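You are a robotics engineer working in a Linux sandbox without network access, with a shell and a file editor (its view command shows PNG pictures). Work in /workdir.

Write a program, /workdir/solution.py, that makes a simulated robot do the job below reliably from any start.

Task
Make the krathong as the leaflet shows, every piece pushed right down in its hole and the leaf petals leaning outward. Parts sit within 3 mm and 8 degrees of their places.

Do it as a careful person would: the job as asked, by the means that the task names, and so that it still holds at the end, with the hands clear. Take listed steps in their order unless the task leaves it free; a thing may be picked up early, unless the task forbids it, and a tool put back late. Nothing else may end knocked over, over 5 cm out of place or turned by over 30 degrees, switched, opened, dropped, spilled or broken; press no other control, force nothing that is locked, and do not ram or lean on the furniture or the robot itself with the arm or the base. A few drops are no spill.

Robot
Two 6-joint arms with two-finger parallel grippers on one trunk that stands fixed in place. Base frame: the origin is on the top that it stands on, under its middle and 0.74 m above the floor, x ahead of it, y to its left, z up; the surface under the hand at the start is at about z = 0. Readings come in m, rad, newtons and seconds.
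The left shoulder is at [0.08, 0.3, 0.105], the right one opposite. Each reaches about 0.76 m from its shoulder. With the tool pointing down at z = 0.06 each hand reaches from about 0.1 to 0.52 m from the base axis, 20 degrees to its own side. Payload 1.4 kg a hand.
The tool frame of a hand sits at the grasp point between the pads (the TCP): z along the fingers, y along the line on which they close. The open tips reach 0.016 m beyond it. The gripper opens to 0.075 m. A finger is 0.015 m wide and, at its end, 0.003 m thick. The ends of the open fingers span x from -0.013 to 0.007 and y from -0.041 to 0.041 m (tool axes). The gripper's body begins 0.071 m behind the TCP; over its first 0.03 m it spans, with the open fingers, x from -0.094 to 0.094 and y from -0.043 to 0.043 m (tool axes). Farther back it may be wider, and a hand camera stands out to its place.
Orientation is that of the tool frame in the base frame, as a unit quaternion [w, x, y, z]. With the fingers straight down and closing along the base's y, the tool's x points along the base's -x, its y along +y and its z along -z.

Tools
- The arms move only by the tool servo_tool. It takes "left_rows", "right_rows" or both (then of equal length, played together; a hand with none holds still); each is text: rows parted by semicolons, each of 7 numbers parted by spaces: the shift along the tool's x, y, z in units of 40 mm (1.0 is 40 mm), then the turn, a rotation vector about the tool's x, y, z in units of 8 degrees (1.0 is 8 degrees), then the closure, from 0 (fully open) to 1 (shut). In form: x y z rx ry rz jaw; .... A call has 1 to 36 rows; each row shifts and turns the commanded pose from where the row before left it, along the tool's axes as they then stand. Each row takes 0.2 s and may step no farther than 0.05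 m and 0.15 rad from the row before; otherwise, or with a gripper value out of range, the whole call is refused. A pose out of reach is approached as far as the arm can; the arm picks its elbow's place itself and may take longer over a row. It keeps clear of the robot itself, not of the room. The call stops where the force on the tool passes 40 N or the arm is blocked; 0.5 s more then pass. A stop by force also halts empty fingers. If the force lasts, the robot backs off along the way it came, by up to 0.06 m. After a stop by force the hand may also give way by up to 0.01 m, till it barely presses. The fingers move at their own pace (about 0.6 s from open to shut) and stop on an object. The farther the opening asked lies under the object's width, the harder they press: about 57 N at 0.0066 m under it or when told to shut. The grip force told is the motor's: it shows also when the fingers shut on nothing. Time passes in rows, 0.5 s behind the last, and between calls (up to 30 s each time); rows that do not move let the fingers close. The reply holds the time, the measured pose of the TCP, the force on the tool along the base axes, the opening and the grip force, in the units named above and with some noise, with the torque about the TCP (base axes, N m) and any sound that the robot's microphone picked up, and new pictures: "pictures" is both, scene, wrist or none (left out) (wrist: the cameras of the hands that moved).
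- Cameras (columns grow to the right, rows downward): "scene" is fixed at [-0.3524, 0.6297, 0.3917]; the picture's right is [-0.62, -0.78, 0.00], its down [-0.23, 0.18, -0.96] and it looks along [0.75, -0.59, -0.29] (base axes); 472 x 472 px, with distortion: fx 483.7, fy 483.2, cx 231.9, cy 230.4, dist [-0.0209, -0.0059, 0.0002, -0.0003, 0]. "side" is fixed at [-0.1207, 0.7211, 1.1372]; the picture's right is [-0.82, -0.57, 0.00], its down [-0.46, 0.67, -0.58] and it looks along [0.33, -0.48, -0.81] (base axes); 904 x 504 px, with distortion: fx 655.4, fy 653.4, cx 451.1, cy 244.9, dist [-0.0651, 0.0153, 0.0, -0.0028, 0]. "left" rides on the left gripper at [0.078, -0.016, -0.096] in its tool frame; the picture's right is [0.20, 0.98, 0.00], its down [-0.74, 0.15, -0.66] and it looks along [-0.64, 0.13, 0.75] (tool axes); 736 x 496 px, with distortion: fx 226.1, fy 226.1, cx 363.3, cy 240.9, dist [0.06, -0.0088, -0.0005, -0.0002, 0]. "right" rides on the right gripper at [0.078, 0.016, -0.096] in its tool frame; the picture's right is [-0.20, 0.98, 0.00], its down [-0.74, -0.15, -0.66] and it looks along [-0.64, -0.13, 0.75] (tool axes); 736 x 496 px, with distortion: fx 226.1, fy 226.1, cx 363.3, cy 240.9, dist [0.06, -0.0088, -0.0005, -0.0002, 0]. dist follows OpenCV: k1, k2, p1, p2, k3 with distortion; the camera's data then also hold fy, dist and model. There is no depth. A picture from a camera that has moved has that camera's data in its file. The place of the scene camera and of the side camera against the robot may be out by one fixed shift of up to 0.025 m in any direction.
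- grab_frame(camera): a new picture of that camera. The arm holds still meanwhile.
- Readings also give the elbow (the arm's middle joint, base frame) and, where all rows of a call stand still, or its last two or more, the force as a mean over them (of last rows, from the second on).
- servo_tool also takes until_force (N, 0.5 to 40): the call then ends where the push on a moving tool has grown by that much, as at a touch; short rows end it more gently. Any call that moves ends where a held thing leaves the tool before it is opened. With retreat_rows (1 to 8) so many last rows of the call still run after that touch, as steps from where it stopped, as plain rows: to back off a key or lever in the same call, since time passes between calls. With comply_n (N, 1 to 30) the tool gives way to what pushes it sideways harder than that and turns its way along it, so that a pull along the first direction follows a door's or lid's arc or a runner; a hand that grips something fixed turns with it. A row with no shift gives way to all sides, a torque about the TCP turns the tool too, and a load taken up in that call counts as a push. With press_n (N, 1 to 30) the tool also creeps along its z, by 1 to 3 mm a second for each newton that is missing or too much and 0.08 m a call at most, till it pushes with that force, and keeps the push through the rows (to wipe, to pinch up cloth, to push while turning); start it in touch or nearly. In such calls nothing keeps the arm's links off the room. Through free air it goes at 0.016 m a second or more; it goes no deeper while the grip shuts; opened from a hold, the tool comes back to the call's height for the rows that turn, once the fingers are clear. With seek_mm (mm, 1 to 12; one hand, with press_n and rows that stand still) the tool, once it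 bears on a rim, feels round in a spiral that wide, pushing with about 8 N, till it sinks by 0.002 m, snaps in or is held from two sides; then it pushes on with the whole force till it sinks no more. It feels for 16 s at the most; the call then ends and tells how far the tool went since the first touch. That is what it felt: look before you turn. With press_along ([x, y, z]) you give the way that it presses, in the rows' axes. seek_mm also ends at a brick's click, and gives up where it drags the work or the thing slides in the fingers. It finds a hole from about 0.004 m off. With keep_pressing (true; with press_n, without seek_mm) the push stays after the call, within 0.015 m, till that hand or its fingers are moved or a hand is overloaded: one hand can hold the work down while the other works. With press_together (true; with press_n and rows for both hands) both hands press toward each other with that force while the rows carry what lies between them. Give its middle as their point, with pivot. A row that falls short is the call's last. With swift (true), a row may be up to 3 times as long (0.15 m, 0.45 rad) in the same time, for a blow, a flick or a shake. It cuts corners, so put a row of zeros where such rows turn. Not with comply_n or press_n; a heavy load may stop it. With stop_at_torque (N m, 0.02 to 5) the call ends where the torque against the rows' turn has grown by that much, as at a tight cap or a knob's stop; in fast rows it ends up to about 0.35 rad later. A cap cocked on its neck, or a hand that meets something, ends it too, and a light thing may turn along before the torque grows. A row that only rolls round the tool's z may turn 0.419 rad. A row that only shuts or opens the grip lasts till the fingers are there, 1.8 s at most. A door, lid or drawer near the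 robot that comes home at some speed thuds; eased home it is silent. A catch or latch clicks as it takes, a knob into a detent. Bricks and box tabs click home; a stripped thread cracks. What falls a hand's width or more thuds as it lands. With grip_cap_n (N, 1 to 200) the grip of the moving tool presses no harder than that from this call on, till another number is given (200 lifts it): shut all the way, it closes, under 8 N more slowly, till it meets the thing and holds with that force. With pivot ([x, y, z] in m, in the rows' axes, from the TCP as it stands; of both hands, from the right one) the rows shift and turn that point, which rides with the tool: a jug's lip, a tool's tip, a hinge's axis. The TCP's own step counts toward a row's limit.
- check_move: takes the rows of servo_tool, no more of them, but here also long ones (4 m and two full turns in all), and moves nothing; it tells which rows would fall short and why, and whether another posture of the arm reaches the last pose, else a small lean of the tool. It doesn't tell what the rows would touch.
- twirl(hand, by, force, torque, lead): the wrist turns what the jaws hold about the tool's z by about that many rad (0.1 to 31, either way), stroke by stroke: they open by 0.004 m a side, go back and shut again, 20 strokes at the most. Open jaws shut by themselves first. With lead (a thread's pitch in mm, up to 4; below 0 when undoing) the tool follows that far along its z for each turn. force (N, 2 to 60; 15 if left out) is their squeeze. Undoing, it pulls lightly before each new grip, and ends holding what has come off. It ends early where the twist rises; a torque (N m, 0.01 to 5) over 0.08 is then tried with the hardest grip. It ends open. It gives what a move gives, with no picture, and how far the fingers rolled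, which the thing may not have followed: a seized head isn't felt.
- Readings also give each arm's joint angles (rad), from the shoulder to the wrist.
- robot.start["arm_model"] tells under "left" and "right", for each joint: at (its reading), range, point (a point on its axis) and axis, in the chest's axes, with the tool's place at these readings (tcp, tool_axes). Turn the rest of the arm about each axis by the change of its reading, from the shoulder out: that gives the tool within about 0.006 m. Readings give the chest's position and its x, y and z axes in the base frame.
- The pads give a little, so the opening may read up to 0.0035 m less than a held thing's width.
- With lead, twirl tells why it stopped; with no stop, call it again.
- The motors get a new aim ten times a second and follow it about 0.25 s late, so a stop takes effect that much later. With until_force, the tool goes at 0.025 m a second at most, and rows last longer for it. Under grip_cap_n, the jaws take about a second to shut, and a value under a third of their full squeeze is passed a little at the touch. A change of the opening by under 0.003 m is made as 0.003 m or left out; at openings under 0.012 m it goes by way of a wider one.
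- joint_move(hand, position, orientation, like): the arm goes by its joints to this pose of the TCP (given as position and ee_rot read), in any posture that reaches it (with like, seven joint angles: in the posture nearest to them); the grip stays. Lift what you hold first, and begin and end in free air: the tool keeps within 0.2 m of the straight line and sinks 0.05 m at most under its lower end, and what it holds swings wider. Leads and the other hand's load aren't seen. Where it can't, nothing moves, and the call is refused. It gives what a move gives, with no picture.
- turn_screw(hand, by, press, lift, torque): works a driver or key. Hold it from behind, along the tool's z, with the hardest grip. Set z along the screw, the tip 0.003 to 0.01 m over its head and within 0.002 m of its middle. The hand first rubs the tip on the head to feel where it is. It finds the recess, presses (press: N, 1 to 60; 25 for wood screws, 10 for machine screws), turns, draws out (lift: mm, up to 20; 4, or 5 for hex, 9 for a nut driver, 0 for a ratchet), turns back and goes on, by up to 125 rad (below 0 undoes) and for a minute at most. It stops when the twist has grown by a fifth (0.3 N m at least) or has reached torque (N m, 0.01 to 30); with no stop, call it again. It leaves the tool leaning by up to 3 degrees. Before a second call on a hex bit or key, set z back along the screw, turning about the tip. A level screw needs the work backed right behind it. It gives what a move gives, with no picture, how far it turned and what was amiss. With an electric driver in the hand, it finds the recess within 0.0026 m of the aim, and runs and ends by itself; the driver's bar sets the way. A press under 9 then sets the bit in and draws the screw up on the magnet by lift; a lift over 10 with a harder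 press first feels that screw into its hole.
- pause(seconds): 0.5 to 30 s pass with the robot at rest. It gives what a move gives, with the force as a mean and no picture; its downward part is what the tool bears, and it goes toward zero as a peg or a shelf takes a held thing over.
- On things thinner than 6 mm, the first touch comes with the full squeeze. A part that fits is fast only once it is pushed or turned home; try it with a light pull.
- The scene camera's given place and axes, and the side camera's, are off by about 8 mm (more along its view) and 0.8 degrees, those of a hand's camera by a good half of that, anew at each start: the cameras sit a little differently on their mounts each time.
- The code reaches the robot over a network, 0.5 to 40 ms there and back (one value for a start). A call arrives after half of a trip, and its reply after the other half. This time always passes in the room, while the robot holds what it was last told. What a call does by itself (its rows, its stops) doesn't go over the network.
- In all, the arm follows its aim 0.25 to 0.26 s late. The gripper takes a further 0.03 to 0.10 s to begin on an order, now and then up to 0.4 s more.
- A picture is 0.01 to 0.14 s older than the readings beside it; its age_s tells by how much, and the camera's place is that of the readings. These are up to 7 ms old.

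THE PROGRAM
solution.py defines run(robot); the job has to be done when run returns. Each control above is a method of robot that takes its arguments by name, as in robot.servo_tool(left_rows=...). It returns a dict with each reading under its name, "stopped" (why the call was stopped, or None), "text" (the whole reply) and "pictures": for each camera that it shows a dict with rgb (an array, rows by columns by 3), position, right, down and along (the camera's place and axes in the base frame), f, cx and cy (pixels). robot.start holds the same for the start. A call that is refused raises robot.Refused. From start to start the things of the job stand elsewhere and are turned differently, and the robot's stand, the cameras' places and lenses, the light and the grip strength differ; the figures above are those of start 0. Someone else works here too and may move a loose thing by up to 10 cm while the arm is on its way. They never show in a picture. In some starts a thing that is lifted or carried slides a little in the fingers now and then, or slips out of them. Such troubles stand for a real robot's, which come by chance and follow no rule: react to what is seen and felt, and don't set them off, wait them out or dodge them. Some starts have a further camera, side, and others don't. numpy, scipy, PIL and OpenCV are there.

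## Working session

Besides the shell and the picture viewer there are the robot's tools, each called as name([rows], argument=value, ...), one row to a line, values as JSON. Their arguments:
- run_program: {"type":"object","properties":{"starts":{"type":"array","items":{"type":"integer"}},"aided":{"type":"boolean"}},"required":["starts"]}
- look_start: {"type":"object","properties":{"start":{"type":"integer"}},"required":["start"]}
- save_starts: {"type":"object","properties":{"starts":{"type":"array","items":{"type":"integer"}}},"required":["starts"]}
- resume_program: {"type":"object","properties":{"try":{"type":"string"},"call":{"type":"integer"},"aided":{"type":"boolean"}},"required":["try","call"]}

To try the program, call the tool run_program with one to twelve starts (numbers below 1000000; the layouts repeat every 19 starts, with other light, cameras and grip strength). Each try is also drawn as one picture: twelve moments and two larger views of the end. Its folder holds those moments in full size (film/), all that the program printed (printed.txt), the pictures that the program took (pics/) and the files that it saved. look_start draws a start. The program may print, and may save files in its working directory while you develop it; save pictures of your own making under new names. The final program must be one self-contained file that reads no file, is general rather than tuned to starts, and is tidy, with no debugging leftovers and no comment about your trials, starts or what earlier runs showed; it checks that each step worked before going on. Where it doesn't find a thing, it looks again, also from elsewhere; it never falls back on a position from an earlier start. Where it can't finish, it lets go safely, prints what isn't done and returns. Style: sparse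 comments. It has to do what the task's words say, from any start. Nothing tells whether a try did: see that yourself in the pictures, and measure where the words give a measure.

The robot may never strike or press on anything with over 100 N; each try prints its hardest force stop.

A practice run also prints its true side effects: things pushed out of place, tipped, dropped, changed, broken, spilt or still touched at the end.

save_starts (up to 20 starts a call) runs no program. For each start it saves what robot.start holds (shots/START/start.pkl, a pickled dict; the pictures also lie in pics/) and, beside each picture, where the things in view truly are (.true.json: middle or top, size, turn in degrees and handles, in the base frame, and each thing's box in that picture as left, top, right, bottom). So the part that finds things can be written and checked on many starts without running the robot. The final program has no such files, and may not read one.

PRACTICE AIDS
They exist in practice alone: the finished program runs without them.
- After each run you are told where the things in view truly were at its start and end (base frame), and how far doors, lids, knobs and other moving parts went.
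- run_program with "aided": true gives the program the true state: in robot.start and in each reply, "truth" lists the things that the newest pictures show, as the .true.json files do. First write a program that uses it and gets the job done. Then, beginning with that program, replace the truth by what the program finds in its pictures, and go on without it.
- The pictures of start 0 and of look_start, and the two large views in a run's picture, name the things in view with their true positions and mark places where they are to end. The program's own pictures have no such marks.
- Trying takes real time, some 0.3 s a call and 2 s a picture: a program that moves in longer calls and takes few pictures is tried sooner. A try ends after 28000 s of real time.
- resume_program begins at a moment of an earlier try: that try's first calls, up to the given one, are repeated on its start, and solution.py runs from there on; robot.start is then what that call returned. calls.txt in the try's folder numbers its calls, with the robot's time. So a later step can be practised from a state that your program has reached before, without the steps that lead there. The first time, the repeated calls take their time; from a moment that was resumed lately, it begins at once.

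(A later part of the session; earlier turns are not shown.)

```bash
cd /workdir; cat prog/a_kin.py prog/f_find.py
```

```text
"""Makes the krathong: finds the pieces with the hand cameras and sets them into the base in the leaflet's order."""
import contextlib
import functools
import itertools
import time
from collections import Counter
from types import SimpleNamespace

import cv2
import numpy as np
from scipy import ndimage, optimize
from scipy.spatial import ConvexHull, cKDTree
from scipy.spatial.distance import cdist
from scipy.spatial.transform import Rotation

MM = 0.001
DEG = np.pi / 180
EX, EY, EZ = np.eye(3)
SIDE = {'left': 1.0, 'right': -1.0}
RNG = np.random.default_rng(0)


class Setback(Exception):
    """A step did not work; the job looks again and goes on."""


# ---------------------------------------------------------------- poses, one or many at a time

def norm(v):
    return np.linalg.norm(v, axis=-1)


def unit(v):
    v = np.asarray(v, float)
    return v / (norm(v)[..., None] + 1e-12)


def rot(v):
    v = np.asarray(v, float)
    if v.ndim == 1:
        return cv2.Rodrigues(v)[0]
    return Rotation.from_rotvec(v.reshape(-1, 3)).as_matrix().reshape(v.shape + (3,))


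def turn(axis, angle):
    return rot(np.asarray(angle)[..., None] * axis)


def rotvec(R):
    return Rotation.from_matrix(R[..., :3, :3].reshape(-1, 3, 3)).as_rotvec().reshape(R.shape[:-2] + (3,))


def pose(R=np.eye(3), p=(0, 0, 0)):
    T = np.zeros(np.broadcast_shapes(np.shape(R)[:-2], np.shape(p)[:-1]) + (4, 4))
    T[..., :3, :3], T[..., :3, 3], T[..., 3, 3] = R, p, 1
    return T


def inv(T):
    R = T[..., :3, :3].swapaxes(-1, -2)
    return pose(R, -(R @ T[..., :3, 3:])[..., 0])


def apply(T, P):
    shift = T[..., None, :3, 3] if np.ndim(P) > 1 else T[..., :3, 3]
    return np.asarray(P) @ T[..., :3, :3].swapaxes(-1, -2) + shift


def twist(x):
    return pose(rot(x[..., 3:6]), x[..., :3])


def untwist(T):
    return np.concatenate([T[..., :3, 3], rotvec(T)], -1)


def shifted(T, d):
    return pose(T[..., :3, :3], T[..., :3, 3] + d)


def backed(T, d):
    return shifted(T, -d * T[..., :3, 2])


def frame(z, x):
    z = unit(z)
    x = unit(x - z * (x * z).sum(-1, keepdims=True))
    return np.stack(np.broadcast_arrays(x, np.cross(z, x), z), -1)


def polar(a, elevation=0.0):
    a, elevation = np.broadcast_arrays(a, elevation)
    return np.stack([np.cos(a) * np.cos(elevation), np.sin(a) * np.cos(elevation), np.sin(elevation)], -1)


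def wrap(a, period=2 * np.pi):
    return (a + period / 2) % period - period / 2


def heading(v):
    return np.arctan2(v[..., 1], v[..., 0])


def gap(A, B):
    return norm(A[..., :3, 3] - B[..., :3, 3]), norm(rotvec(inv(A) @ B))


def straight(A, B, step):
    """Poses along the line from A, which is left out, to B."""
    far, wide = gap(A, B)
    n = max(1, int(np.ceil(max(far, 0.15 * wide) / step)))
    return A @ twist(np.arange(1, n + 1)[:, None] / n * untwist(inv(A) @ B))


def along(a, b, step):
    n = max(1, int(round(norm(b - a) / step)))
    return a + (b - a) * ((np.arange(n) + 0.5) / n)[:, None]


# ---------------------------------------------------------------- kinematics

Q_LOW = np.array([-2.583, -1.535, 0.45, -1.535, 0.235, -2.059])
Q_HIGH = np.array([3.019, 2.059, 3.054, 1.535, 2.906, 2.059])
UPPER, FORE, FORE_UP, WRIST, HAND, CRANK = 0.264, 0.245, 0.06, 0.074, 0.1664, 0.044
SHOULDER_R, SHOULDER_Z = 0.02, 0.105
TOOL_AT_REST = np.array([[0, 0, 1.0], [0, 1, 0], [-1, 0, 0]])


def foot(hand):
    return np.array([0.06, 0.3 * SIDE[hand], 0.0])


def chain(hand, q):
    """The tool's pose, and the places of shoulder, elbow, the forearm's two ends and the wrist."""
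    s = SIDE[hand]
    R1 = turn(EZ, -s * q[..., 0])
    R3 = R1 @ turn(EY, q[..., 1] + q[..., 2] - np.pi / 2)
    R4 = R3 @ turn(EY, q[..., 3])
    R6 = R4 @ turn(EZ, s * (q[..., 4] - np.pi / 2)) @ turn(EX, -s * q[..., 5])
    shoulder = foot(hand) + R1 @ [SHOULDER_R, 0, SHOULDER_Z]
    elbow = shoulder + R1 @ turn(EY, q[..., 1]) @ [0, 0, UPPER]
    end = elbow + R3 @ [FORE, 0, FORE_UP]
    wrist = end + R4 @ [WRIST, 0, 0]
    tool = pose(R6 @ TOOL_AT_REST, wrist + R6 @ [HAND, 0, -CRANK])
    return tool, np.stack([shoulder, elbow, elbow + R3 @ [FORE_UP, 0, FORE_UP], end, wrist], -2)


def fk(hand, q):
    return chain(hand, q)[0]


def ik(hand, T):
    """Joint angles for tool poses; NaN where they are out of reach."""
    s = SIDE[hand]
    x, z = T[..., :3, 0], T[..., :3, 2]
    w = T[..., :3, 3] - CRANK * x - HAND * z - foot(hand)
    az = heading(w)
    c, n = np.cos(az), np.sin(az)
    pitch = np.arctan2(-z[..., 2], z[..., 0] * c + z[..., 1] * n)
    yaw = np.arcsin(np.clip(z[..., 1] * c - z[..., 0] * n, -1, 1))
    r = norm(w[..., :2]) - SHOULDER_R - WRIST * np.cos(pitch)
    h = w[..., 2] - SHOULDER_Z + WRIST * np.sin(pitch)
    fore, d = np.hypot(FORE, FORE_UP), np.hypot(r, h)
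    with np.errstate(invalid='ignore'):
        q2 = np.arctan2(r, h) - np.arccos((UPPER ** 2 + d ** 2 - fore ** 2) / (2 * UPPER * d))
        q3 = np.arccos((d ** 2 - UPPER ** 2 - fore ** 2) / (2 * UPPER * fore)) + np.arctan2(FORE_UP, FORE)
    up = polar(az, np.pi / 2 - pitch)
    q6 = -s * np.arctan2((x * np.cross(up, z)).sum(-1), -(x * up).sum(-1))
    return np.stack([-s * az, q2, q3, wrap(pitch - (q2 + q3 - np.pi / 2)), np.pi / 2 + s * yaw, q6], -1)


def slack(q):
    """How far the nearest joint is from its limit."""
    return np.nan_to_num(np.minimum(q - Q_LOW, Q_HIGH - q), nan=-1.0).min(-1)



# ---------------------------------------------------------------- finding the pieces

MAIN_TINT = {'petal': 'green', 'marigold': 'orange', 'amaranth': 'purple', 'candle': 'yellow', 'incense': 'red'}
FLOWERS, STICKS = ('marigold', 'amaranth'), ('candle', 'incense')
SURE = {'petal': 0.62, 'marigold': 0.55, 'amaranth': 0.55, 'candle': 0.55, 'incense': 0.42}


class Piece(Thing):
    def __init__(self, kind, T, spread=(6 * MM, 12 * DEG)):
        super().__init__(piece_shape(kind), T, spread)
        self.kind, self.quality, self.upright = kind, 1.0, False

    @property
    def centre(self):
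        return apply(self.T, self.shape.hull.centre)

    @property
    def sure(self):
        return self.quality > SURE[self.kind]

    def overlaps(self, other):
        inner = apply(self.T, probes(self.kind)[0])
        return isinstance(other, Piece) and (norm(self.centre - other.centre) < 9 * MM
                                             or (other.distance(inner) < 0).mean() > 0.4)


def votes(views, P, tints, partly=0.0):
    """The share of the pictures in which each point shows each tint; another piece's tint counts partly."""
    table = np.array([[1.0 if name == tint else partly * (name in MAIN_TINT.values()) for tint in tints] for name in TINTS])
    total, count = np.zeros((len(P), len(tints))), np.full((len(P), 1), 0.4)
    for view in views:
        seen = view.tint_at(P)
        weight = ((seen != TINTS.index('hidden')) * np.minimum(0.3 / norm(P - view.eye()), 1) ** 3)[:, None]
        total += weight * table[seen]
        count += weight
    return total / count


def best_views(views, point, count, things=()):
    """The nearest pictures that show the point."""
    around = point + 0.015 * np.eye(4, 3)
    ranked = sorted((norm(view.eye() - point), k) for k, view in enumerate(views) if view.sees(around, things).sum() > 2)
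    return [views[k] for n, (far, k) in enumerate(ranked[:count]) if n < 3 or far < 1.7 * ranked[0][0]]


@functools.lru_cache(None)
def probes(kind):
    """Points just inside a piece's parts, with their tints and weights."""
    points, tints, weights = [], [], []
    for solid in piece_shape(kind).solids:
        if solid.colour in TINTS:
            inner = solid.points.mean(0) + (solid.points - solid.points.mean(0)) * (0.8 if solid.radius > 6 * MM else 0.3)
            if kind in STICKS:
                inner = along(solid.points[:, 2].min().clip(0) * EZ, solid.points[:, 2].max() * EZ, 2 * MM)
            chosen = [inner.mean(0)]
            for _ in range(int(solid.radius / (3 * MM))):
                chosen.append(inner[cdist(inner, chosen).min(1).argmax()])
            points += chosen
            tints += [solid.colour] * len(chosen)
            weights += [len(chosen) ** -0.6] * len(chosen)
    return np.array(points), tints, np.array(weights) / sum(weights)


def clearance(P, things):
    """How far points are from the table and the things."""
    return gaps(P, 0.0, things)


def ground_under(spot, things):
    column = spot * [1, 1, 0] + np.arange(100, -1, -1)[:, None] * 0.5 * MM * EZ
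    return column[np.argmax(clearance(column, things) <= 0)]


def likely_poses(views, kind, spot, known, count=5):
    """Poses round the spot at which the piece rests on something, and its parts show their tints in the pictures."""
    points, tints, weights = probes(kind)
    names, main = sorted(set(tints)), points[np.array(tints) == MAIN_TINT[kind]].mean(0)
    corners = piece_shape(kind).points[::1 if kind == 'petal' else 3]
    step, cells = 2.2 * MM, int((min(norm(corners - main).max(), 0.06) + 0.018) / (2.2 * MM))
    grid = spot + step * np.moveaxis(np.mgrid[-cells:cells + 1, -cells:cells + 1, -cells:cells + 1], 0, -1)
    free, field = clearance(grid, known), np.zeros(grid.shape[:3] + (len(names),), np.float32)
    field[free > -2 * MM] = votes(views, grid[free > -2 * MM], names, 0.5)
    field = ndimage.gaussian_filter(field, (0.6, 0.6, 0.6, 0))
    which = [names.index(tint) for tint in tints]

    def cell(T, P):
        return tuple(np.moveaxis(np.rint((apply(T, P) - spot) / step).astype(int).clip(-cells, cells) + cells, -1, 0))

    def merit(T):
        lowest = free[cell(T, corners)].min(-1)
        return field[(*cell(T, points), which)] @ weights - 25 * (np.abs(lowest) - 2.5 * MM).clip(0, 0.01)

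    n = 24000 if kind == 'petal' else 6000
    R = (turn(EZ, RNG.uniform(-np.pi, np.pi, n)) @ turn(EX, RNG.normal(np.pi / 2, 0.6, n))
         @ turn(EZ, np.pi * RNG.integers(2, size=n) + RNG.normal(0, 0.6, n)))
    T = pose(R, RNG.normal(spot, 8 * MM, (n, 3)) - R @ main)
    if kind == 'petal':
        bud, odds = points[tints.index('white')], field[..., names.index('white')].ravel().astype(float) ** 8 + 1e-12
        T[::2, :3, 3] = grid.reshape(-1, 3)[RNG.choice(len(odds), n // 2, p=odds / odds.sum())] - R[::2] @ bud
    T = T[norm(apply(T, main) - spot) < 0.03]
    for keep, scale in ((400, 1), (300, 0.7), (200, 0.5), (150, 0.4), (100, 0.3), (100, 0.2), (100, 0.15)):
        T = T[np.argsort(-merit(T))[:keep]]
        moves = RNG.normal(size=(len(T), 16, 6)) * np.repeat([3 * MM, 12 * DEG], 3) * scale
        moves[:, 0] = 0
        pivots = pose(p=points[RNG.integers(len(points), size=(len(T), 16))])
        T = T[:, None] @ pivots @ twist(moves) @ inv(pivots)
        T = T[np.arange(len(T)), merit(T).argmax(1)]
    chosen = []
    for each in T[np.argsort(-merit(T))]:
        if merit(each) > 0.35 and all(differ(kind, each, other) for other in chosen):
            chosen.append(each)
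    return chosen[:count]


def differ(kind, A, B):
    far, wide = gap(A, B)
    return far > 8 * MM or (wide if kind == 'petal' else norm(A[:3, 2] - B[:3, 2])) > 0.45


def turned_over(T):
    """The pose of a petal that has the same outline but shows its other face."""
    return T @ pose(turn(unit([0, 0.24, 1]), np.pi))


def quality(matches, piece):
    """How well a piece's parts and marks lie on the edges: each colour counts by the root of its length."""
    parts = np.array([agreement(matches, piece, [colour]) for colour in np.unique(piece.shape.colours)])
    return parts[:, 0] @ np.sqrt(parts[:, 1]) / (np.sqrt(parts[:, 1]).sum() + 1)


def evidence(matches, piece):
    """What speaks for a piece's pose; parts that it puts out of sight add nothing."""
    parts = np.array([agreement(matches, piece, [colour]) for colour in np.unique(piece.shape.colours)])
    return (parts[:, 0] - 0.3) @ parts[:, 1]


def fitted(views, kind, T, others, upright=False):
    """A piece moved from T onto the pictures' edges. Its quality is less where it lacks its tint, floats or sinks."""
    piece = Piece(kind, T, ((4 * MM, 4 * MM, 0.5 * MM), (DEG, DEG, 4 * DEG)) if upright else (6 * MM, 12 * DEG))
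    piece.quality = quality(fit(views, [piece], others, (5, 3, 2, 1.5), [view.node for view in views]), piece)
    piece.upright = upright
    if kind != 'incense':
        piece.quality -= max(0.4 - tint_share(views, piece), 0)
    if not upright:
        resting = piece.shape.solids[-1] if kind in FLOWERS else piece.shape
        sunk, floating = (clearance(apply(piece.T, part.points), others).min() for part in (piece.shape, resting))
        piece.quality -= 0.05 + 30 * (max(-sunk - 3 * MM, 0) + max(floating - 3 * MM, 0))
    return piece


def tint_share(views, piece):
    points, tints, _ = probes(piece.kind)
    tint = MAIN_TINT[piece.kind]
    return votes(views, apply(piece.T, points[np.array(tints) == tint]), [tint]).mean()


def piece_in(views, kind, hole, known):
    """The piece that stands in a hole, if there seems to be one."""
    views = best_views(views, hole[:3, 3] + 0.025 * EZ, 9, known)
    poses = [hole, hole @ pose(turn(EZ, np.pi))][:1 + (kind == 'petal')]
    tries = [fitted(views, kind, T, known, True) for T in poses
             if len(views) > 1 and (kind == 'incense' or tint_share(views, Piece(kind, T)) > 0.4)]
    return max(tries, key=lambda piece: piece.quality, default=None)


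def piece_at(views, kind, spot, known):
    """The piece that best explains what the pictures show at the spot."""
    views, tries = best_views(views, spot + 5 * MM * EZ, 9, [thing for thing in known if isinstance(thing, Holder)]), []
    if len(views) < 2:
        return None
    if kind in FLOWERS:
        ground = ground_under(spot, [thing for thing in known if isinstance(thing, Holder)])
        for R in (np.eye(3), turn(EX, np.pi)):
            tries.append(fitted(views, kind, pose(R, ground - (piece_shape(kind).points @ R[2]).min() * EZ), known, True))
            if tries[-1].quality > SURE[kind] + 0.15:
                return tries[-1]
    for T in likely_poses(views, kind, spot, known):
        tries.append(fitted(views, kind, T, known))
        if kind == 'petal':
            tries.append(fitted(views, kind, turned_over(tries[-1].T), known))
        if max(piece.quality for piece in tries) > SURE[kind] + 0.1:
            break
    return max(tries, key=lambda piece: piece.quality, default=None)


def find_pieces(views, kind, count, P, known):
    """Up to so many pieces of a kind that lie among the points and are not known yet; the clearest are taken first."""
    found, tree = [], cKDTree(P)

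    def claim():
        for view in views:
            view.claim([thing for thing in known + found if isinstance(thing, Piece)])

    def take(piece, least):
        if piece and piece.quality > least and not any(piece.overlaps(other) for other in known + found):
            found.append(piece)
            claim()

    claim()
    for rack in known:
        for name, T in rack.holes if isinstance(rack, Holder) else ():
            if name == kind and len(found) < count and tree.query((rack.T @ T)[:3, 3])[0] < 0.01:
                take(piece_in(views, kind, rack.T @ T, known + found), SURE[kind])
    if len(found) < count:
        P = P[votes(views, P, [MAIN_TINT[kind]])[:, 0] > 0.25]
        around = cKDTree(P).query_ball_point(P, 13 * MM)
    for least in (SURE[kind], 0.3):
        untried = np.ones(len(P), bool)
        for _ in range(2 * (count - len(found)) + 2):
            if len(found) == count:
                break
            share = votes(views, P, [MAIN_TINT[kind]])[:, 0] * untried
            if not (share > 0.3).any():
                break
            spot = P[np.argmax([(share[near] ** 4).sum() for near in around] * (share > 0.3))]
            piece = piece_at(views, kind, spot, known + found)
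            take(piece, least)
            untried &= norm(P - spot) > 20 * MM
    return found
```

```bash
cd /workdir; cat prog/b_fit.py; cat dev/devlib.py dev/full.py dev/work.py mk.sh tmp/dg.py tmp/fits.py
```

```text
# ---------------------------------------------------------------- shapes

BEVELS = unit([v for v in itertools.product((-1, 0, 1), repeat=3) if any(v)])


class Solid:
    """A convex body."""

    def __init__(self, points, colour=None):
        hull = ConvexHull(points)
        eq = hull.equations
        self.colour, self.points = colour, hull.points[hull.vertices]
        self.planes = eq[np.unique(np.round(eq, 5), axis=0, return_index=True)[1]]
        self.bounds = np.vstack([self.planes, np.c_[BEVELS, -(self.points @ BEVELS.T).max(0)]])
        self.centre = (self.points.min(0) + self.points.max(0)) / 2
        self.radius = norm(self.points - self.centre).max()
        self.edges = [(*hull.points[np.delete(hull.simplices[i], k)], eq[i, :3], eq[j, :3])
                      for i, near in enumerate(hull.neighbors) for k, j in enumerate(near)
                      if i < j and eq[i, :3] @ eq[j, :3] < 0.9995]

    def distance(self, P):
        return (self.bounds[:, :3] @ P.T + self.bounds[:, 3:]).max(0)

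    def crossed(self, eye, P, grow=0.0):
        """Whether the solid lies on the way from the eye to each point."""
        d = P - eye
        t = np.clip(d @ (self.centre - eye) / (d * d).sum(1), 0, 1)
        hit = norm(eye + t[:, None] * d - self.centre) < self.radius + grow
        if hit.any():
            a = self.planes[:, :3] @ eye + self.planes[:, 3] - grow
            b = d[hit] @ self.planes[:, :3].T
            t = -a / np.where(np.abs(b) < 1e-12, 1e-12, b)
            hit[hit] = np.where(b < 0, t, 0).max(1).clip(0) < np.where(b >= 0, t, 1).min(1).clip(None, 1)
        return hit


def box(low, high):
    return np.array(list(itertools.product(*zip(low, high))), float)


def ring(radius, z=0.0, n=16):
    return radius * polar(2 * np.pi * np.arange(n) / n) + z * EZ


def lathe(profile, n=16):
    return np.vstack([ring(r, z, n) for r, z in profile])


class Shape:
    """Coloured solids, and marks: polygons on their faces, counter-clockwise about the face's normal."""

    def __init__(self, solids, marks=(), step=2.5 * MM):
        self.solids = solids
        self.points = np.vstack([solid.points for solid in solids])
        self.hull = Solid(box(self.points.min(0), self.points.max(0)))
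        rows, colours, owner = [], [], []
        for solid in solids:
            for a, b, n1, n2 in solid.edges if solid.colour else ():
                for p in along(a, b, min(step, solid.radius / 7)):
                    rows.append([p, unit(b - a), n1, n2, n1 + n2])
                    colours.append(solid.colour)
                    owner.append(-1)
        for k, (corners, normal, colour) in enumerate(marks):
            for a, b in zip(corners, np.roll(corners, -1, 0)):
                for p in along(a, b, step):
                    rows.append([p, unit(b - a), normal, -normal, np.cross(b - a, normal)])
                    colours.append(colour)
                    owner.append(k)
        self.rows, self.colours, self.owner = np.array(rows).reshape(-1, 5, 3), np.array(colours), np.array(owner)

    def distance(self, P):
        return np.min([solid.distance(P) for solid in self.solids], 0)

    def crossed(self, eye, P, grow=0.0):
        hit = self.hull.crossed(eye, P, grow)
        if hit.any():
            hit[hit] = np.any([solid.crossed(eye, P[hit], grow) for solid in self.solids], 0)
        return hit

    def outline(self, eye):
        """Points of the contour seen from the eye, with its direction, its outer side and its colour."""
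        P, tangent, n1, n2, out = self.rows.transpose(1, 0, 2)
        ray = unit(eye - P)
        f1, f2 = (ray * n1).sum(1), (ray * n2).sum(1)
        k = np.flatnonzero(np.where(self.owner < 0, f1 * f2 < 0, f1 > 0.3))
        side = unit(np.cross(tangent[k], ray[k]))
        side *= np.sign((side * out[k]).sum(1))[:, None]
        free = ~self.crossed(eye, P[k] + np.where(self.owner[k, None] >= 0, 3 * MM * ray[k], 0.3 * MM * side))
        for solid in self.solids:
            same = self.colours[k] == solid.colour
            if same.any():
                free[same] &= ~solid.crossed(eye, (P[k] + 0.8 * MM * side - 0.1 * ray[k])[same])
        k = k[free]
        return P[k], tangent[k], side[free], self.colours[k]


class Node:
    """A pose under estimation, with what is known of it beforehand. Without a spread it is fixed."""

    def __init__(self, T, spread=None, parent=None):
        self.parent, self.cover = parent, np.zeros((6, 6))
        self.reset(T, spread)

    def reset(self, T, spread=None):
        self.T, self.prior, self.info = T, T, None
        if spread is not None:
            sigma = np.concatenate([np.broadcast_to(s, 3) for s in spread])
            A = np.kron(np.eye(2), T[:3, :3])
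            self.info = A.T @ np.diag(sigma ** -2.0) @ A

    def loosen(self, spread):
        """Takes the last fit as what is known, less sure by the spread."""
        self.reset(self.T, spread)
        self.info = np.linalg.inv(np.linalg.inv(self.info) + self.cover)

    def line(self):
        return [self] + (self.parent.line() if self.parent else [])

    def world(self):
        return self.parent.world() @ self.T if self.parent else self.T


class Thing:
    """A shape at a place."""

    def __init__(self, shape, T=np.eye(4), spread=None, parent=None):
        self.shape, self.node = shape, Node(T, spread, parent)

    @property
    def T(self):
        return self.node.world()

    def distance(self, P):
        return self.shape.distance(apply(inv(self.T), P))

    def crossed(self, eye, P, grow=0.0):
        back = inv(self.T)
        return self.shape.crossed(apply(back, eye), apply(back, P), grow)


# ---------------------------------------------------------------- pictures, and fitting shapes to them

def camera_pose(picture):
    return pose(frame(picture['along'], picture['right']), picture['position'])


class Lens:
    def __init__(self, picture):
        self.f = np.array([picture['f'], picture.get('fy', picture['f'])], float)
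        self.c = np.array([picture['cx'], picture['cy']]) - 0.5
        self.dist = np.array(picture.get('dist', np.zeros(5)), float)
        self.K = np.array([[self.f[0], 0, self.c[0]], [0, self.f[1], self.c[1]], [0, 0, 1]])
        self.size = np.array(picture['rgb'].shape[1::-1])

    def project(self, P):
        z = np.maximum(P[..., 2], MM)
        x, y = P[..., 0] / z, P[..., 1] / z
        k1, k2, p1, p2, k3 = self.dist
        r2 = np.minimum(x * x + y * y, 4.5)
        k = 1 + r2 * (k1 + r2 * (k2 + r2 * k3))
        u = x * k + 2 * p1 * x * y + p2 * (r2 + 2 * x * x)
        v = y * k + 2 * p2 * x * y + p1 * (r2 + 2 * y * y)
        return np.stack([u, v], -1) * self.f + self.c

    def rays(self, uv):
        uv = np.asarray(uv, float)
        if not uv.size:
            return np.zeros((0, 3))
        stop = (cv2.TERM_CRITERIA_COUNT, 20, 0)
        xy = cv2.undistortPointsIter(uv.reshape(-1, 1, 2), self.K, self.dist, None, None, stop).reshape(uv.shape)
        return unit(np.concatenate([xy, np.ones_like(xy[..., :1])], -1))

    def covers(self, P, margin=3):
        uv = self.project(P)
        return (P[..., 2] > 0.02) & np.all((uv >= margin) & (uv <= self.size - 1 - margin), -1)


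def sample(image, uv):
    flat = np.clip(uv, -99, 4000).astype(np.float32).reshape(-1, 2)
    grid = np.zeros((len(flat) // 1000 * 1000 + 1000, 2), np.float32)
    grid[:len(flat)] = flat
    out = cv2.remap(image, grid.reshape(-1, 1000, 2), None, cv2.INTER_LINEAR)
    return out.reshape((-1,) + image.shape[2:])[:len(flat)].reshape(uv.shape[:-1] + image.shape[2:])


TINTS = ['plain', 'hidden', 'green', 'orange', 'purple', 'yellow', 'red', 'white']


class View:
    """A picture from a hand's camera, with the pose of that hand and what was in the way."""

    def __init__(self, arm, rgb, others=()):
        self.arm, self.rgb, self.others = arm, rgb, list(others)
        self.q, self.width = arm.q, arm.width
        self.renew()

    def renew(self, T=None, spread=(1.5 * MM, 0.25 * DEG)):
        self.node = Node(self.arm.tool(self.q) if T is None else T, spread)
        self.mount = self.arm.mount()
        self.blockers = [Thing(gripper(self.width), parent=self.node)] + self.others

    def camera(self):
        return self.node.world() @ self.mount

    def eye(self):
        return self.camera()[:3, 3]

    def pixel(self, P):
        return self.arm.lens.project(apply(inv(self.camera()), P))

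    def colour(self, uv):
        return sample(self.rgb, uv) * self.arm.gains

    def tints(self):
        """For each pixel, which of TINTS it shows."""
        red, green, blue = np.moveaxis(cv2.GaussianBlur(self.rgb * self.arm.gains, (0, 0), 0.7) + 4, -1, 0)
        u, v = np.log(green / red), np.log(blue / red)
        rows, columns = np.mgrid[2:len(red):4, 2:len(red[0]):4]
        rays = self.ray(np.c_[columns.ravel(), rows.ravel()])
        free = self.sees(self.eye() + rays * np.minimum(self.eye()[2] / np.maximum(-rays[:, 2:], 1e-3), 0.6), grow=3 * MM)
        hidden = cv2.resize(np.uint8(~free).reshape(rows.shape), red.shape[::-1], interpolation=cv2.INTER_NEAREST) > 0
        tests = [hidden, (u > 0.06) & (v < 0.05), (v < -1.15) & (u < 0.17 * v - 0.16), (u < -0.35) & (v > u + 0.25),
                 v < -1.2, (u < -0.45) & (v > u - 0.33), (v > -0.22) & (red > 70)]
        return np.uint8(np.select(tests, range(1, len(TINTS))))

    def unclaimed(self):
        return self.tints

    def claim(self, things):
        """Leaves only the tints that these things don't explain."""
        self.unclaimed = self.tints.copy()
        for thing in things:
            for solid in thing.shape.solids:
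                local = apply(inv(self.camera()) @ thing.T, solid.points)
                if self.arm.lens.covers(local, -40).all():
                    corners = cv2.convexHull(np.int32(np.rint(self.arm.lens.project(local))))
                    cv2.fillConvexPoly(self.unclaimed, corners, TINTS.index('hidden'))
                    cv2.polylines(self.unclaimed, [corners], True, TINTS.index('hidden'), 2)

    def tint_at(self, P):
        local = apply(np.float32(inv(self.camera())), np.float32(P))
        uv = np.rint(self.arm.lens.project(local)).astype(int)
        inside = (local[:, 2] > 0.02) & np.all((uv >= 0) & (uv < self.arm.lens.size), 1)
        return np.where(inside, self.unclaimed[uv[:, 1] * inside, uv[:, 0] * inside], TINTS.index('hidden'))

    def ray(self, uv):
        return self.arm.lens.rays(uv) @ self.camera()[:3, :3].T

    def sees(self, P, things=(), grow=MM):
        seen, eye = self.arm.lens.covers(apply(inv(self.camera()), P)), self.eye()
        for thing in itertools.chain(self.blockers, things):
            if seen.any():
                seen[seen] = ~thing.crossed(eye, P[seen], grow)
        return seen


# Mixes of red, green and blue that are higher inside a thing of this colour than around it,
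# and the least step across its edge as a part of the brightness. A crease may step either way.
CUES = {'dark': ((-0.5, -0.5, 0), 0.10), 'light': ((0.5, 0.6, -0.4), 0.08), 'green': ((-1, 1.08, -0.22), 0.06),
        'white': ((-0.3, 0, 1), 0.08), 'orange': ((0.35, 0, -1), 0.08), 'purple': ((0.2, -1, 0.6), 0.08),
        'yellow': ((0.35, 0.35, -1), 0.08), 'red': ((0.75, -1, 0.2), 0.05), 'tan': ((0.3, -0.4, -0.5), 0.06),
        'pale': ((-0.75, 1, 0), 0.05), 'crease': ((0.2, 0.6, 0.2), 0.05)}

# A blossom's outline is ragged, so its points count for little.
BLOSSOM_TRUST = 0.1


def find_edges(view, uv, normal, colours, reach):
    """The shift along each normal to the likeliest edge, and a weight for it."""
    s = np.arange(-reach - 2.5, reach + 2.75, 0.5)
    line = uv[:, None] + s[:, None] * normal[:, None]
    side = 0.6 * normal[:, None, ::-1] * [1, -1]
    profile = (view.colour(line + side) + view.colour(line - side)) / 2
    mix = np.array([CUES[c][0] for c in colours])
    least = np.array([CUES[c][1] for c in colours])
    level = ndimage.maximum_filter1d(profile[..., :2].mean(-1), 9, axis=1) + 12
    fall = -7 * ndimage.gaussian_filter1d(np.einsum('nsc,nc->ns', profile, mix), 1.3, axis=1, order=1)
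    fall = np.where((colours == 'crease')[:, None], np.abs(fall), fall)
    strength = fall / level / least[:, None]
    peak = (fall >= np.roll(fall, 1, 1)) & (fall >= np.roll(fall, -1, 1)) & (np.abs(s) <= reach + 0.5)
    merit = np.where(peak, np.sqrt(strength.clip(0)) * np.exp(-0.5 * (s / reach) ** 2), 0)
    i, k = np.arange(len(uv)), np.argmax(merit, 1).clip(1, len(s) - 2)
    a, b, c = fall[i, k - 1], fall[i, k], fall[i, k + 1]
    shift = s[k] + 0.25 * (a - c) / np.minimum(a - 2 * b + c, -1e-6)
    return shift.clip(-reach - 1, reach + 1), np.where(peak[i, k], (strength[i, k] - 0.8).clip(0, 1), 0)


def match(view, thing, others, reach):
    """Pairs the thing's contour with edges in the picture."""
    T = thing.T
    P, tangent, side, colours = thing.shape.outline(apply(inv(T), view.eye()))
    k = view.sees(apply(T, P), [other for other in others if other is not thing])
    if not k.any():
        return None
    P, tangent, side, colours = P[k], tangent[k], side[k], colours[k]
    uv = view.pixel(apply(T, P))
    normal = unit(view.pixel(apply(T, P + 1e-4 * tangent)) - uv)[:, ::-1] * [1, -1]
    normal *= np.sign(((view.pixel(apply(T, P + 1e-4 * side)) - uv) * normal).sum(1))[:, None]
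    shift, weight = find_edges(view, uv, normal, colours, reach + ('orange' in colours))
    return SimpleNamespace(view=view, thing=thing, P=P, normal=normal, goal=(uv * normal).sum(1) + shift,
                           weight=weight, miss=shift, colours=colours, rough=1 + (colours == 'orange'),
                           trust=np.where(np.isin(colours, ('orange', 'purple')), BLOSSOM_TRUST, 1))


def agreement(matches, thing, colours=None, view=None, within=1.2):
    """The part of a thing's contour that lies on an edge, and how many of its points were in sight."""
    hits = [(m.weight * (np.abs(m.miss) < within * m.rough))[np.isin(m.colours, colours or m.colours)]
            for m in matches if m.thing is thing and view in (None, m.view)]
    hits = np.concatenate(hits + [[]])
    return hits.sum() / max(len(hits), 1), len(hits)


def fit(views, things, others=(), reaches=(8, 5, 3, 2, 2), fixed=()):
    """Moves the free nodes till the things' contours lie on the pictures' edges."""
    nodes = {n: None for item in [*views, *things] for n in item.node.line() if n.info is not None and n not in fixed}
    slot = {n: slice(6 * k, 6 * k + 6) for k, n in enumerate(nodes)}
    for reach in reaches:
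        matches = [m for m in (match(view, thing, others, reach) for view in views for thing in things) if m]
        for scale in (0.8, 0.45, 0.3):
            H, g = np.zeros((6 * len(nodes),) * 2), np.zeros(6 * len(nodes))
            for m in matches:
                W = apply(m.thing.T, m.P)
                at = (m.view.pixel(W + 1e-5 * np.eye(4, 3)[:, None]) * m.normal).sum(-1)
< truncated lines 327-331 >
... if n in slot:
                            T = n.world()
                            local = slope @ T[:3, :3]
                            J[:, slot[n]] += sign * np.hstack([local, np.cross(apply(inv(T), W), local)])
                w = m.trust * m.weight / (1 + (m.miss / (scale * reach * m.rough)) ** 2) ** 2 / (0.3 * reach * m.rough) ** 2
                H += J.T @ (J * w[:, None])
                g += J.T @ (w * m.miss)
            for n in nodes:
                H[slot[n], slot[n]] += n.info
                g[slot[n]] -= n.info @ untwist(inv(n.prior) @ n.T)
            step = np.linalg.solve(H, g)
            for n in nodes:
                n.T = n.T @ twist(step[slot[n]])
    cover = np.linalg.inv(H)
    for n in nodes:
        n.cover = cover[slot[n], slot[n]]
    return matches

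"""Practice-only helpers: plain dumps of what the program saw."""
import pickle, time, traceback, cv2, numpy as np
import core as C
np.set_printoptions(precision=2, suppress=True, linewidth=170)
def png(rgb): return cv2.imencode('.png', np.ascontiguousarray(rgb), [cv2.IMWRITE_PNG_COMPRESSION, 1])[1]
def plain_start(start):
    s = dict(start); s['pictures'] = {h: dict(start['pictures'][h]) for h in ('left', 'right')}
    return s
class Recorder:
    """Mixin: notes every picture with both arms' readings."""
    def look(self, arm):
        view = super().look(arm)
        view.note = dict(hand=arm.hand, q={a.hand: a.q for a in self.arms}, width={a.hand: a.width for a in self.arms})
        self.__dict__.setdefault('shots', []).append(dict(view.note, png=png(view.rgb)))
        return view
def state(S):
    """The map as plain data."""
    return dict(start=plain_start(S.robot.start), error={a.hand: a.error for a in S.arms}, gains={a.hand: a.gains for a in S.arms},
                mount={a.hand: a.given_mount for a in S.arms},
                base=S.base.T if S.base else None, racks=[r.T for r in S.racks], backdrop=[(b.shape.points, b.T) for b in S.backdrop],
                loose=[(p.kind, p.T, p.quality, p.upright) for p in S.loose], seated={k: (p.kind, p.node.T) for k, p in S.seated.items()},
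                held={a.hand: a.held and (a.held.kind, a.held.node.T) for a in S.arms},
                q={a.hand: a.q for a in S.arms}, aim={a.hand: a.aim for a in S.arms}, asked={a.hand: a.asked for a in S.arms},
                extra={k: getattr(S, k) for k in getattr(S, 'KEEP', ())}, lag={a.hand: (a.drift, a.lead) for a in S.arms})
def set_state(S, d):
    for a in S.arms:
        a.error, a.gains, a.given_mount = d['error'][a.hand], d['gains'][a.hand], d['mount'][a.hand]
        a.q, a.aim, a.asked = d['q'][a.hand], d['aim'][a.hand], d['asked'][a.hand]
        if d['lag'][a.hand] is not None: a.drift, a.lead = d['lag'][a.hand]
    S.base = C.Holder(C.base_shape(tuple(sorted(d['seated']))), C.HOLES, d['base']); S.unseen = []
    S.racks = [C.Holder(C.rack_shape(s), C.rack_holes(s), T) for s, T in zip(C.SIDE, d['racks'])]
    S.backdrop = [C.Thing(C.Shape([C.Solid(P)]), T) for P, T in d['backdrop']]; S.loose = []
    for kind, T, quality, upright in d['loose']:
        S.loose.append(C.Piece(kind, T)); S.loose[-1].quality, S.loose[-1].upright = quality, upright
    for k, (kind, T) in d['seated'].items():
        S.seated[k] = C.Piece(kind, T); S.seated[k].node.parent = S.base.node
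    for p in S.loose: p.node.cover = np.diag(np.repeat([5e-4, .02], 3) ** 2)
    for k, v in d['extra'].items(): setattr(S, k, v)
def dump(S, name='map.pkl'):
    pickle.dump(dict(state(S), shots=S.shots, surveyed=len(S.views)), open(name, 'wb'))
def replay(S, s):
    for a in S.arms: a.q, a.width = s['q'][a.hand], s['width'][a.hand]
    a = getattr(S, s['hand']); o = S.other(a)
    return C.View(a, cv2.imdecode(s['png'], 1), a.blockers(3) + o.blockers())
def restore(path, cls=None, views=True):
    d = pickle.load(open(path, 'rb'))
    class R: start = d['start']
    S = (cls or C.Scout)(R()); set_state(S, d); S.shots = d['shots']
    if views:
        V = [replay(S, s) for s in d['shots']]; S.views, S.later = V[:d['surveyed']], V[d['surveyed']:]
    for a in S.arms: a.q, a.width = d['q'][a.hand], d['asked'][a.hand]
    return S
class Logged:
    """Wraps the robot: keeps every reply, prints the stops."""
    def __init__(self, robot):
        self.robot, self.start, self.Refused, self.log = robot, robot.start, robot.Refused, []
    def __getattr__(self, name):
        def call(**k):
            r = getattr(self.robot, name)(**k)
            self.log.append((name, k, {a: b for a, b in r.items() if a not in ('pictures', 'text')}))
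            why = r.get('stopped') or next((v for a, v in r.items() if 'out of reach' in a), None)
            if why:
                h = 'left' if 'left_rows' in k else 'right'
                print('  call', len(self.log), h, str(why)[:90], np.delete(r[h + '_joint angles'], 2), np.round(r[h + '_ft_force']))
            return r
        return call
def crop(view, things, t, half=.05, n=240, gamma=.7, others=None):
    Cm = view.camera(); d = np.asarray(t) - Cm[:3, 3]; R = C.frame(d, np.cross(d, C.EZ + [1e-3, 0, 0])); g = np.linspace(-half, half, n); X_, Y_ = np.meshgrid(g, g)
    W = np.asarray(t) + X_[..., None] * R[:, 0] + Y_[..., None] * R[:, 1]
    im = cv2.remap(np.ascontiguousarray((view.rgb * view.arm.gains)[..., ::-1]).astype(np.float32), view.pixel(W).astype(np.float32), None, cv2.INTER_CUBIC)
    im = (255 * (im.clip(0, 255) / 255.) ** gamma).astype(np.uint8); ff = C.norm(d) * (n - 1) / 2 / half
    for tg in things:
        m = C.match(view, tg, others or things, 2)
        if m is None: continue
        p = (C.apply(tg.T, m.P) - Cm[:3, 3]) @ R; uv = p[:, :2] / p[:, 2:] * ff + (n - 1) / 2
        for u, w, e in zip(uv, m.weight, m.miss):
            if np.abs(u).max() < 3000: cv2.circle(im, (int(round(u[0] * 16)), int(round(u[1] * 16))), 12, (255, 255, 0) if w > .3 and abs(e) < 1.2 else (0, 0, 255), -1, cv2.LINE_AA, 4)
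    return im
def six(T): x = C.untwist(T); return '[%.1f %.1f %.1f|%.1f %.1f %.1f]' % (*x[:3] * 1e3, *np.degrees(x[3:]))
class Tracer(Recorder):
    """Mixin: a log of the steps in log.txt, crops of every fit in fits/, and a state to resume from at each step."""
    base_calls = 0
    def calls(self): return self.base_calls + len(self.robot.log)
    def say(self, *a):
        with open('log.txt', 'a') as f: print('%d' % self.calls(), *a, file=f)
    def checkpoint(self, what):
        import os; os.makedirs('states', exist_ok=True)
        if self.robot.log and self.robot.log[-1][0] != 'servo_tool': self.play(self.left, [self.left.aim])
        pickle.dump(dict(state(self), calls=self.calls()), open('states/%04d.pkl' % self.calls(), 'wb')); self.say('==', what, '(%.0f s)' % (time.time() - self.t0))
    quiet = False
    def fix(self, arms, pieces, landmarks, *a, **k):
        before = [p.node.T for p in pieces]; seen = super().fix(arms, pieces, landmarks, *a, **k); seen.drawn = [*landmarks, *pieces]
        if pieces and not self.quiet: self.note(seen, pieces[0], before[0])
        return seen
    def note(self, seen, p, before):
        import os; os.makedirs('fits', exist_ok=True)
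        at = C.apply(p.T, [0, 0, .015 if p.kind != 'incense' else .03])
        for v in seen.views:
            im = crop(v, seen.drawn, at, .055 if p.kind == 'petal' else .045, others=seen.others); cv2.putText(im, '%d%s q%.2f' % (self.calls(), v.arm.hand[0], p.quality), (2, 12), 0, .45, (255, 255, 255))
            cv2.imwrite('fits/%04d%s.jpg' % (self.calls(), v.arm.hand[0]), im, [cv2.IMWRITE_JPEG_QUALITY, 92])
        k = getattr(self, 'target', None); holder = [a for a in self.arms if a.held is p]
        self.say('  fix', p.kind[:3], 'q%.2f' % p.quality, 'moved', six(C.inv(before) @ p.node.T), 'dr', *['%.1f' % (1e3 * C.norm(v.node.T[:3, 3] - v.node.prior[:3, 3])) for v in seen.views],
                 *(['hole', '%.1f|%.1f' % tuple(np.multiply(C.off_place(p.kind, C.inv(self.hole(k)) @ p.T), [1e3, 1 / C.DEG])), 'tip', np.round(1e3 * C.apply(C.inv(self.hole(k)) @ p.T, C.TIP), 1), 's%.2f' % (1e3 * C.tip_doubt(p)[0])] if k is not None else []),
                 *['w%.1f f%.1f l%d' % (a.width * 1e3, a.squeeze, C.lean(p.node.T) / C.DEG) for a in holder])
    def pick(self, plan):
        self.checkpoint('pick %s %s tilt %d by %s  lean %d risk %.1f cost %.1f' % (plan.piece.kind, plan.piece.centre.round(3), np.degrees(np.arccos(plan.piece.T[2, 2].clip(-1, 1))), plan.arm.hand,
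                        C.lean(C.inv(plan.G)) / C.DEG, plan.risk, plan.cost))
        return super().pick(plan)
    def close(self, arm, *a):
        n = len(self.robot.log); ok = super().close(arm, *a)
        self.say('  closed', a[0].kind, ok, *['%s%.1f/%.1f' % (c[0][0], c[2][arm.hand + '_grip_width'] * 1e3, c[2][arm.hand + '_gripper_force']) for c in self.robot.log[n:]]); return ok
    def work_on(self, kind):
        try: return super().work_on(kind)
        except C.Setback: raise
        except Exception:
            self.say('!!!! BUG', traceback.format_exc()[-700:]); raise C.Setback('bug')
    def note_setback(self, why):
        tb = traceback.extract_tb(why.__traceback__); self.say('!! SETBACK', why, '<', ' '.join(f.name for f in tb[1:] if 'devlib' not in f.filename))
    def look_closer(self, spot, *a, **k):
        super().look_closer(spot, *a, **k); self.say('  closer', spot.round(3), a, [(p.kind[:3], '%.2f' % p.quality, int(np.degrees(np.arccos(p.T[2, 2].clip(-1, 1))))) for p in self.loose if C.norm((p.centre - spot)[:2]) < .13])
    def look_again(self, *a):
        self.checkpoint('look again'); super().look_again(*a); self.say('  missing', {k: self.missing(k) for k in C.COUNTS})
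    def count_seated(self):
        old = set(self.seated); super().count_seated()
        for k in set(self.seated) - old: self.say('++ SEATED', k, self.seated[k].kind)
    def set_in(self, arm, k, *a):
        self.checkpoint('set %s in %d by %s' % (arm.held.kind, k, arm.hand)); self.target = k
        try: return super().set_in(arm, k, *a)
        finally: self.target = None
    def upright(self, arm, plan):
        self.checkpoint('upright %s by %s lean %d swing %d tilt %d cost %.1f at %s' % (arm.held.kind, arm.hand, C.lean(arm.held.node.T) / C.DEG, plan.swing / C.DEG, plan.tilt / C.DEG, plan.cost, plan.wall[:2, 3].round(3)))
        super().upright(arm, plan); self.say('  lean now %d' % (C.lean(arm.held.node.T) / C.DEG))
    def lay_down(self, arm, *a):
        self.checkpoint('lay down %s by %s' % (arm.held.kind, arm.hand)); return super().lay_down(arm, *a)
    def check_hold(self, arm, *a, **k):
        before = arm.held.node.T; self.quiet = True
        try: seen = super().check_hold(arm, *a, **k)
        finally: self.quiet = False
        self.note(seen, arm.held, before); return seen
def begin(cls, robot, path=None):
    """A job on this robot, from the start or from a saved state."""
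    if not path:
        S = cls(Logged(robot))
    else:
        d = pickle.load(open(path, 'rb')); now = robot.start; L = Logged(robot); L.start = d['start']; S = cls(L); set_state(S, d)
        S.base_calls = d.get('calls', 0)
        for a in S.arms:
            a.read(now); h = d['held'][a.hand]
            if h:
                a.held = C.Piece(h[0], h[1]); g = C.GRIPS[h[0]]; a.held.quality = .6
                a.held.shape = C.piece_shape(h[0], round(min(a.width / g.width, 1), 2) if h[0] not in C.STICKS else 1.); a.held.node.cover = np.diag(np.repeat([1e-3, .04], 3) ** 2)
    S.t0 = time.time(); return S
def true_names(S):
    """Practice only: the simulator's numbering of the mapped pieces."""
    import sys; sys.path.insert(0, '/workdir/tmp'); from truth import start_truth
    soft = [p for p in S.loose if p.kind not in C.STICKS]; P = np.array([p.centre for p in soft])
    n = min(range(19), key=lambda n: C.cdist(P, [t['centre'] for t in start_truth(n)]).min(1).mean()); T = start_truth(n); names = {}
    for p in soft:
        same = [t for t in T if p.kind in t['name']]; k = C.cdist([p.centre], [t['centre'] for t in same]).argmin()
        names[p] = '%s%d@%s' % (p.kind, k + 1, np.round(same[k]['centre'][:2], 2))
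    return n, names
from devlib import *
from core import *
class Dev(Tracer, Job): pass
def run(robot):
    S = begin(Dev, robot)
    try:
        S.look_around(); S.checkpoint('mapped %s' % {k: S.missing(k) for k in COUNTS}); dump(S); S.set_all()
    except Exception: traceback.print_exc()
    S.checkpoint('end'); pickle.dump(S.robot.log, open('calls.pkl', 'wb')); print('seated', len(S.seated), 'free', [k for k in range(19) if k not in S.seated])
from devlib import *
from core import *
STATE = '/workdir/runs/021_start9/map.pkl'
class Dev(Tracer, Job): pass
def run(robot):
    S = begin(Dev, robot, STATE)
    try: S.set_all()
    except Exception: traceback.print_exc()
    S.checkpoint('end'); pickle.dump(S.robot.log, open('calls.pkl', 'wb')); print('seated', len(S.seated), 'free', [k for k in range(19) if k not in S.seated])
#!/bin/bash
# mk.sh [dev-file]: builds build/core.py; with a dev file, solution.py becomes that file (imports a frozen copy of core)
cd /workdir; cat prog/[a-z]_*.py > build/core.py
if [ -n "$1" ]; then v=$(date +%d%H%M%S); mkdir -p build/v$v; cp build/core.py dev/devlib.py build/v$v/
 { echo "import sys; sys.path.insert(0, '/workdir/build/v$v')"; cat "$1"; } > solution.py; echo v$v; fi
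"""Digest of a run's log: dg.py RUN [from to]"""
import sys,re
a,b=(int(sys.argv[2]),int(sys.argv[3])) if len(sys.argv)>2 else (0,1e9);line='';recent=[]
for s in open('/workdir/runs/%s/log.txt'%sys.argv[1]):
    m=re.match(r'(\d+) +(.*)',s)
    if not m: continue
    n,t=int(m[1]),m[2]
    if not a<=n<=b or t.startswith('fix'): continue
    t=re.sub(r' \(\d+ s\)','',t);t=re.sub(r' +',' ',t)
    for x,y in (('marigold','mar'),('amaranth','ama'),('petal','pet'),('incense','inc'),('candle','can'),(' by left',' L'),(' by right',' R'),('== ',''),('SETBACK ',''),('work_on ',''),('carry_on ',''),(' tilt ',' t'),(' lean ',' l'),(' risk ',' r'),(' cost ',' c'),('closed ','cl '),('True ',''),("'",''),('++ SEATED','++')): t=t.replace(x,y)
    if t.startswith('closer'): t='closer '+t[t.index(') [')+2:]
    if t.startswith('cl '): t='cl '+t[7:]
    if t.startswith('mapped'): t=re.sub(r'np.int64|[()]','',t)
    key=re.sub(r'[-\d.]','',t)
    if key in recent[-2:] and key in recent[-4:-2] and not t.startswith(('pick','cl','++')): recent.append(key);line+='.';continue
    recent.append(key)
    if t.startswith('pick') or t.startswith('look again'): print(line);line=''
    line+=' |%d %s'%(n,t[:110])
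print(line)
import sys,glob,cv2,numpy as np,os
d=glob.glob('/workdir/runs/%s*'%sys.argv[1])[0];a,b=int(sys.argv[2]),int(sys.argv[3]);cols=int(sys.argv[4]) if len(sys.argv)>4 else 6
ims=[cv2.imread(f) for f in sorted(glob.glob(d+'/fits/*.jpg')) if a<=int(os.path.basename(f)[:4])<=b]
while len(ims)%cols: ims.append(ims[0]*0)
cv2.imwrite('/workdir/tmp/m.png',np.vstack([np.hstack(ims[k:k+cols]) for k in range(0,len(ims),cols)]));print(len(ims))
```

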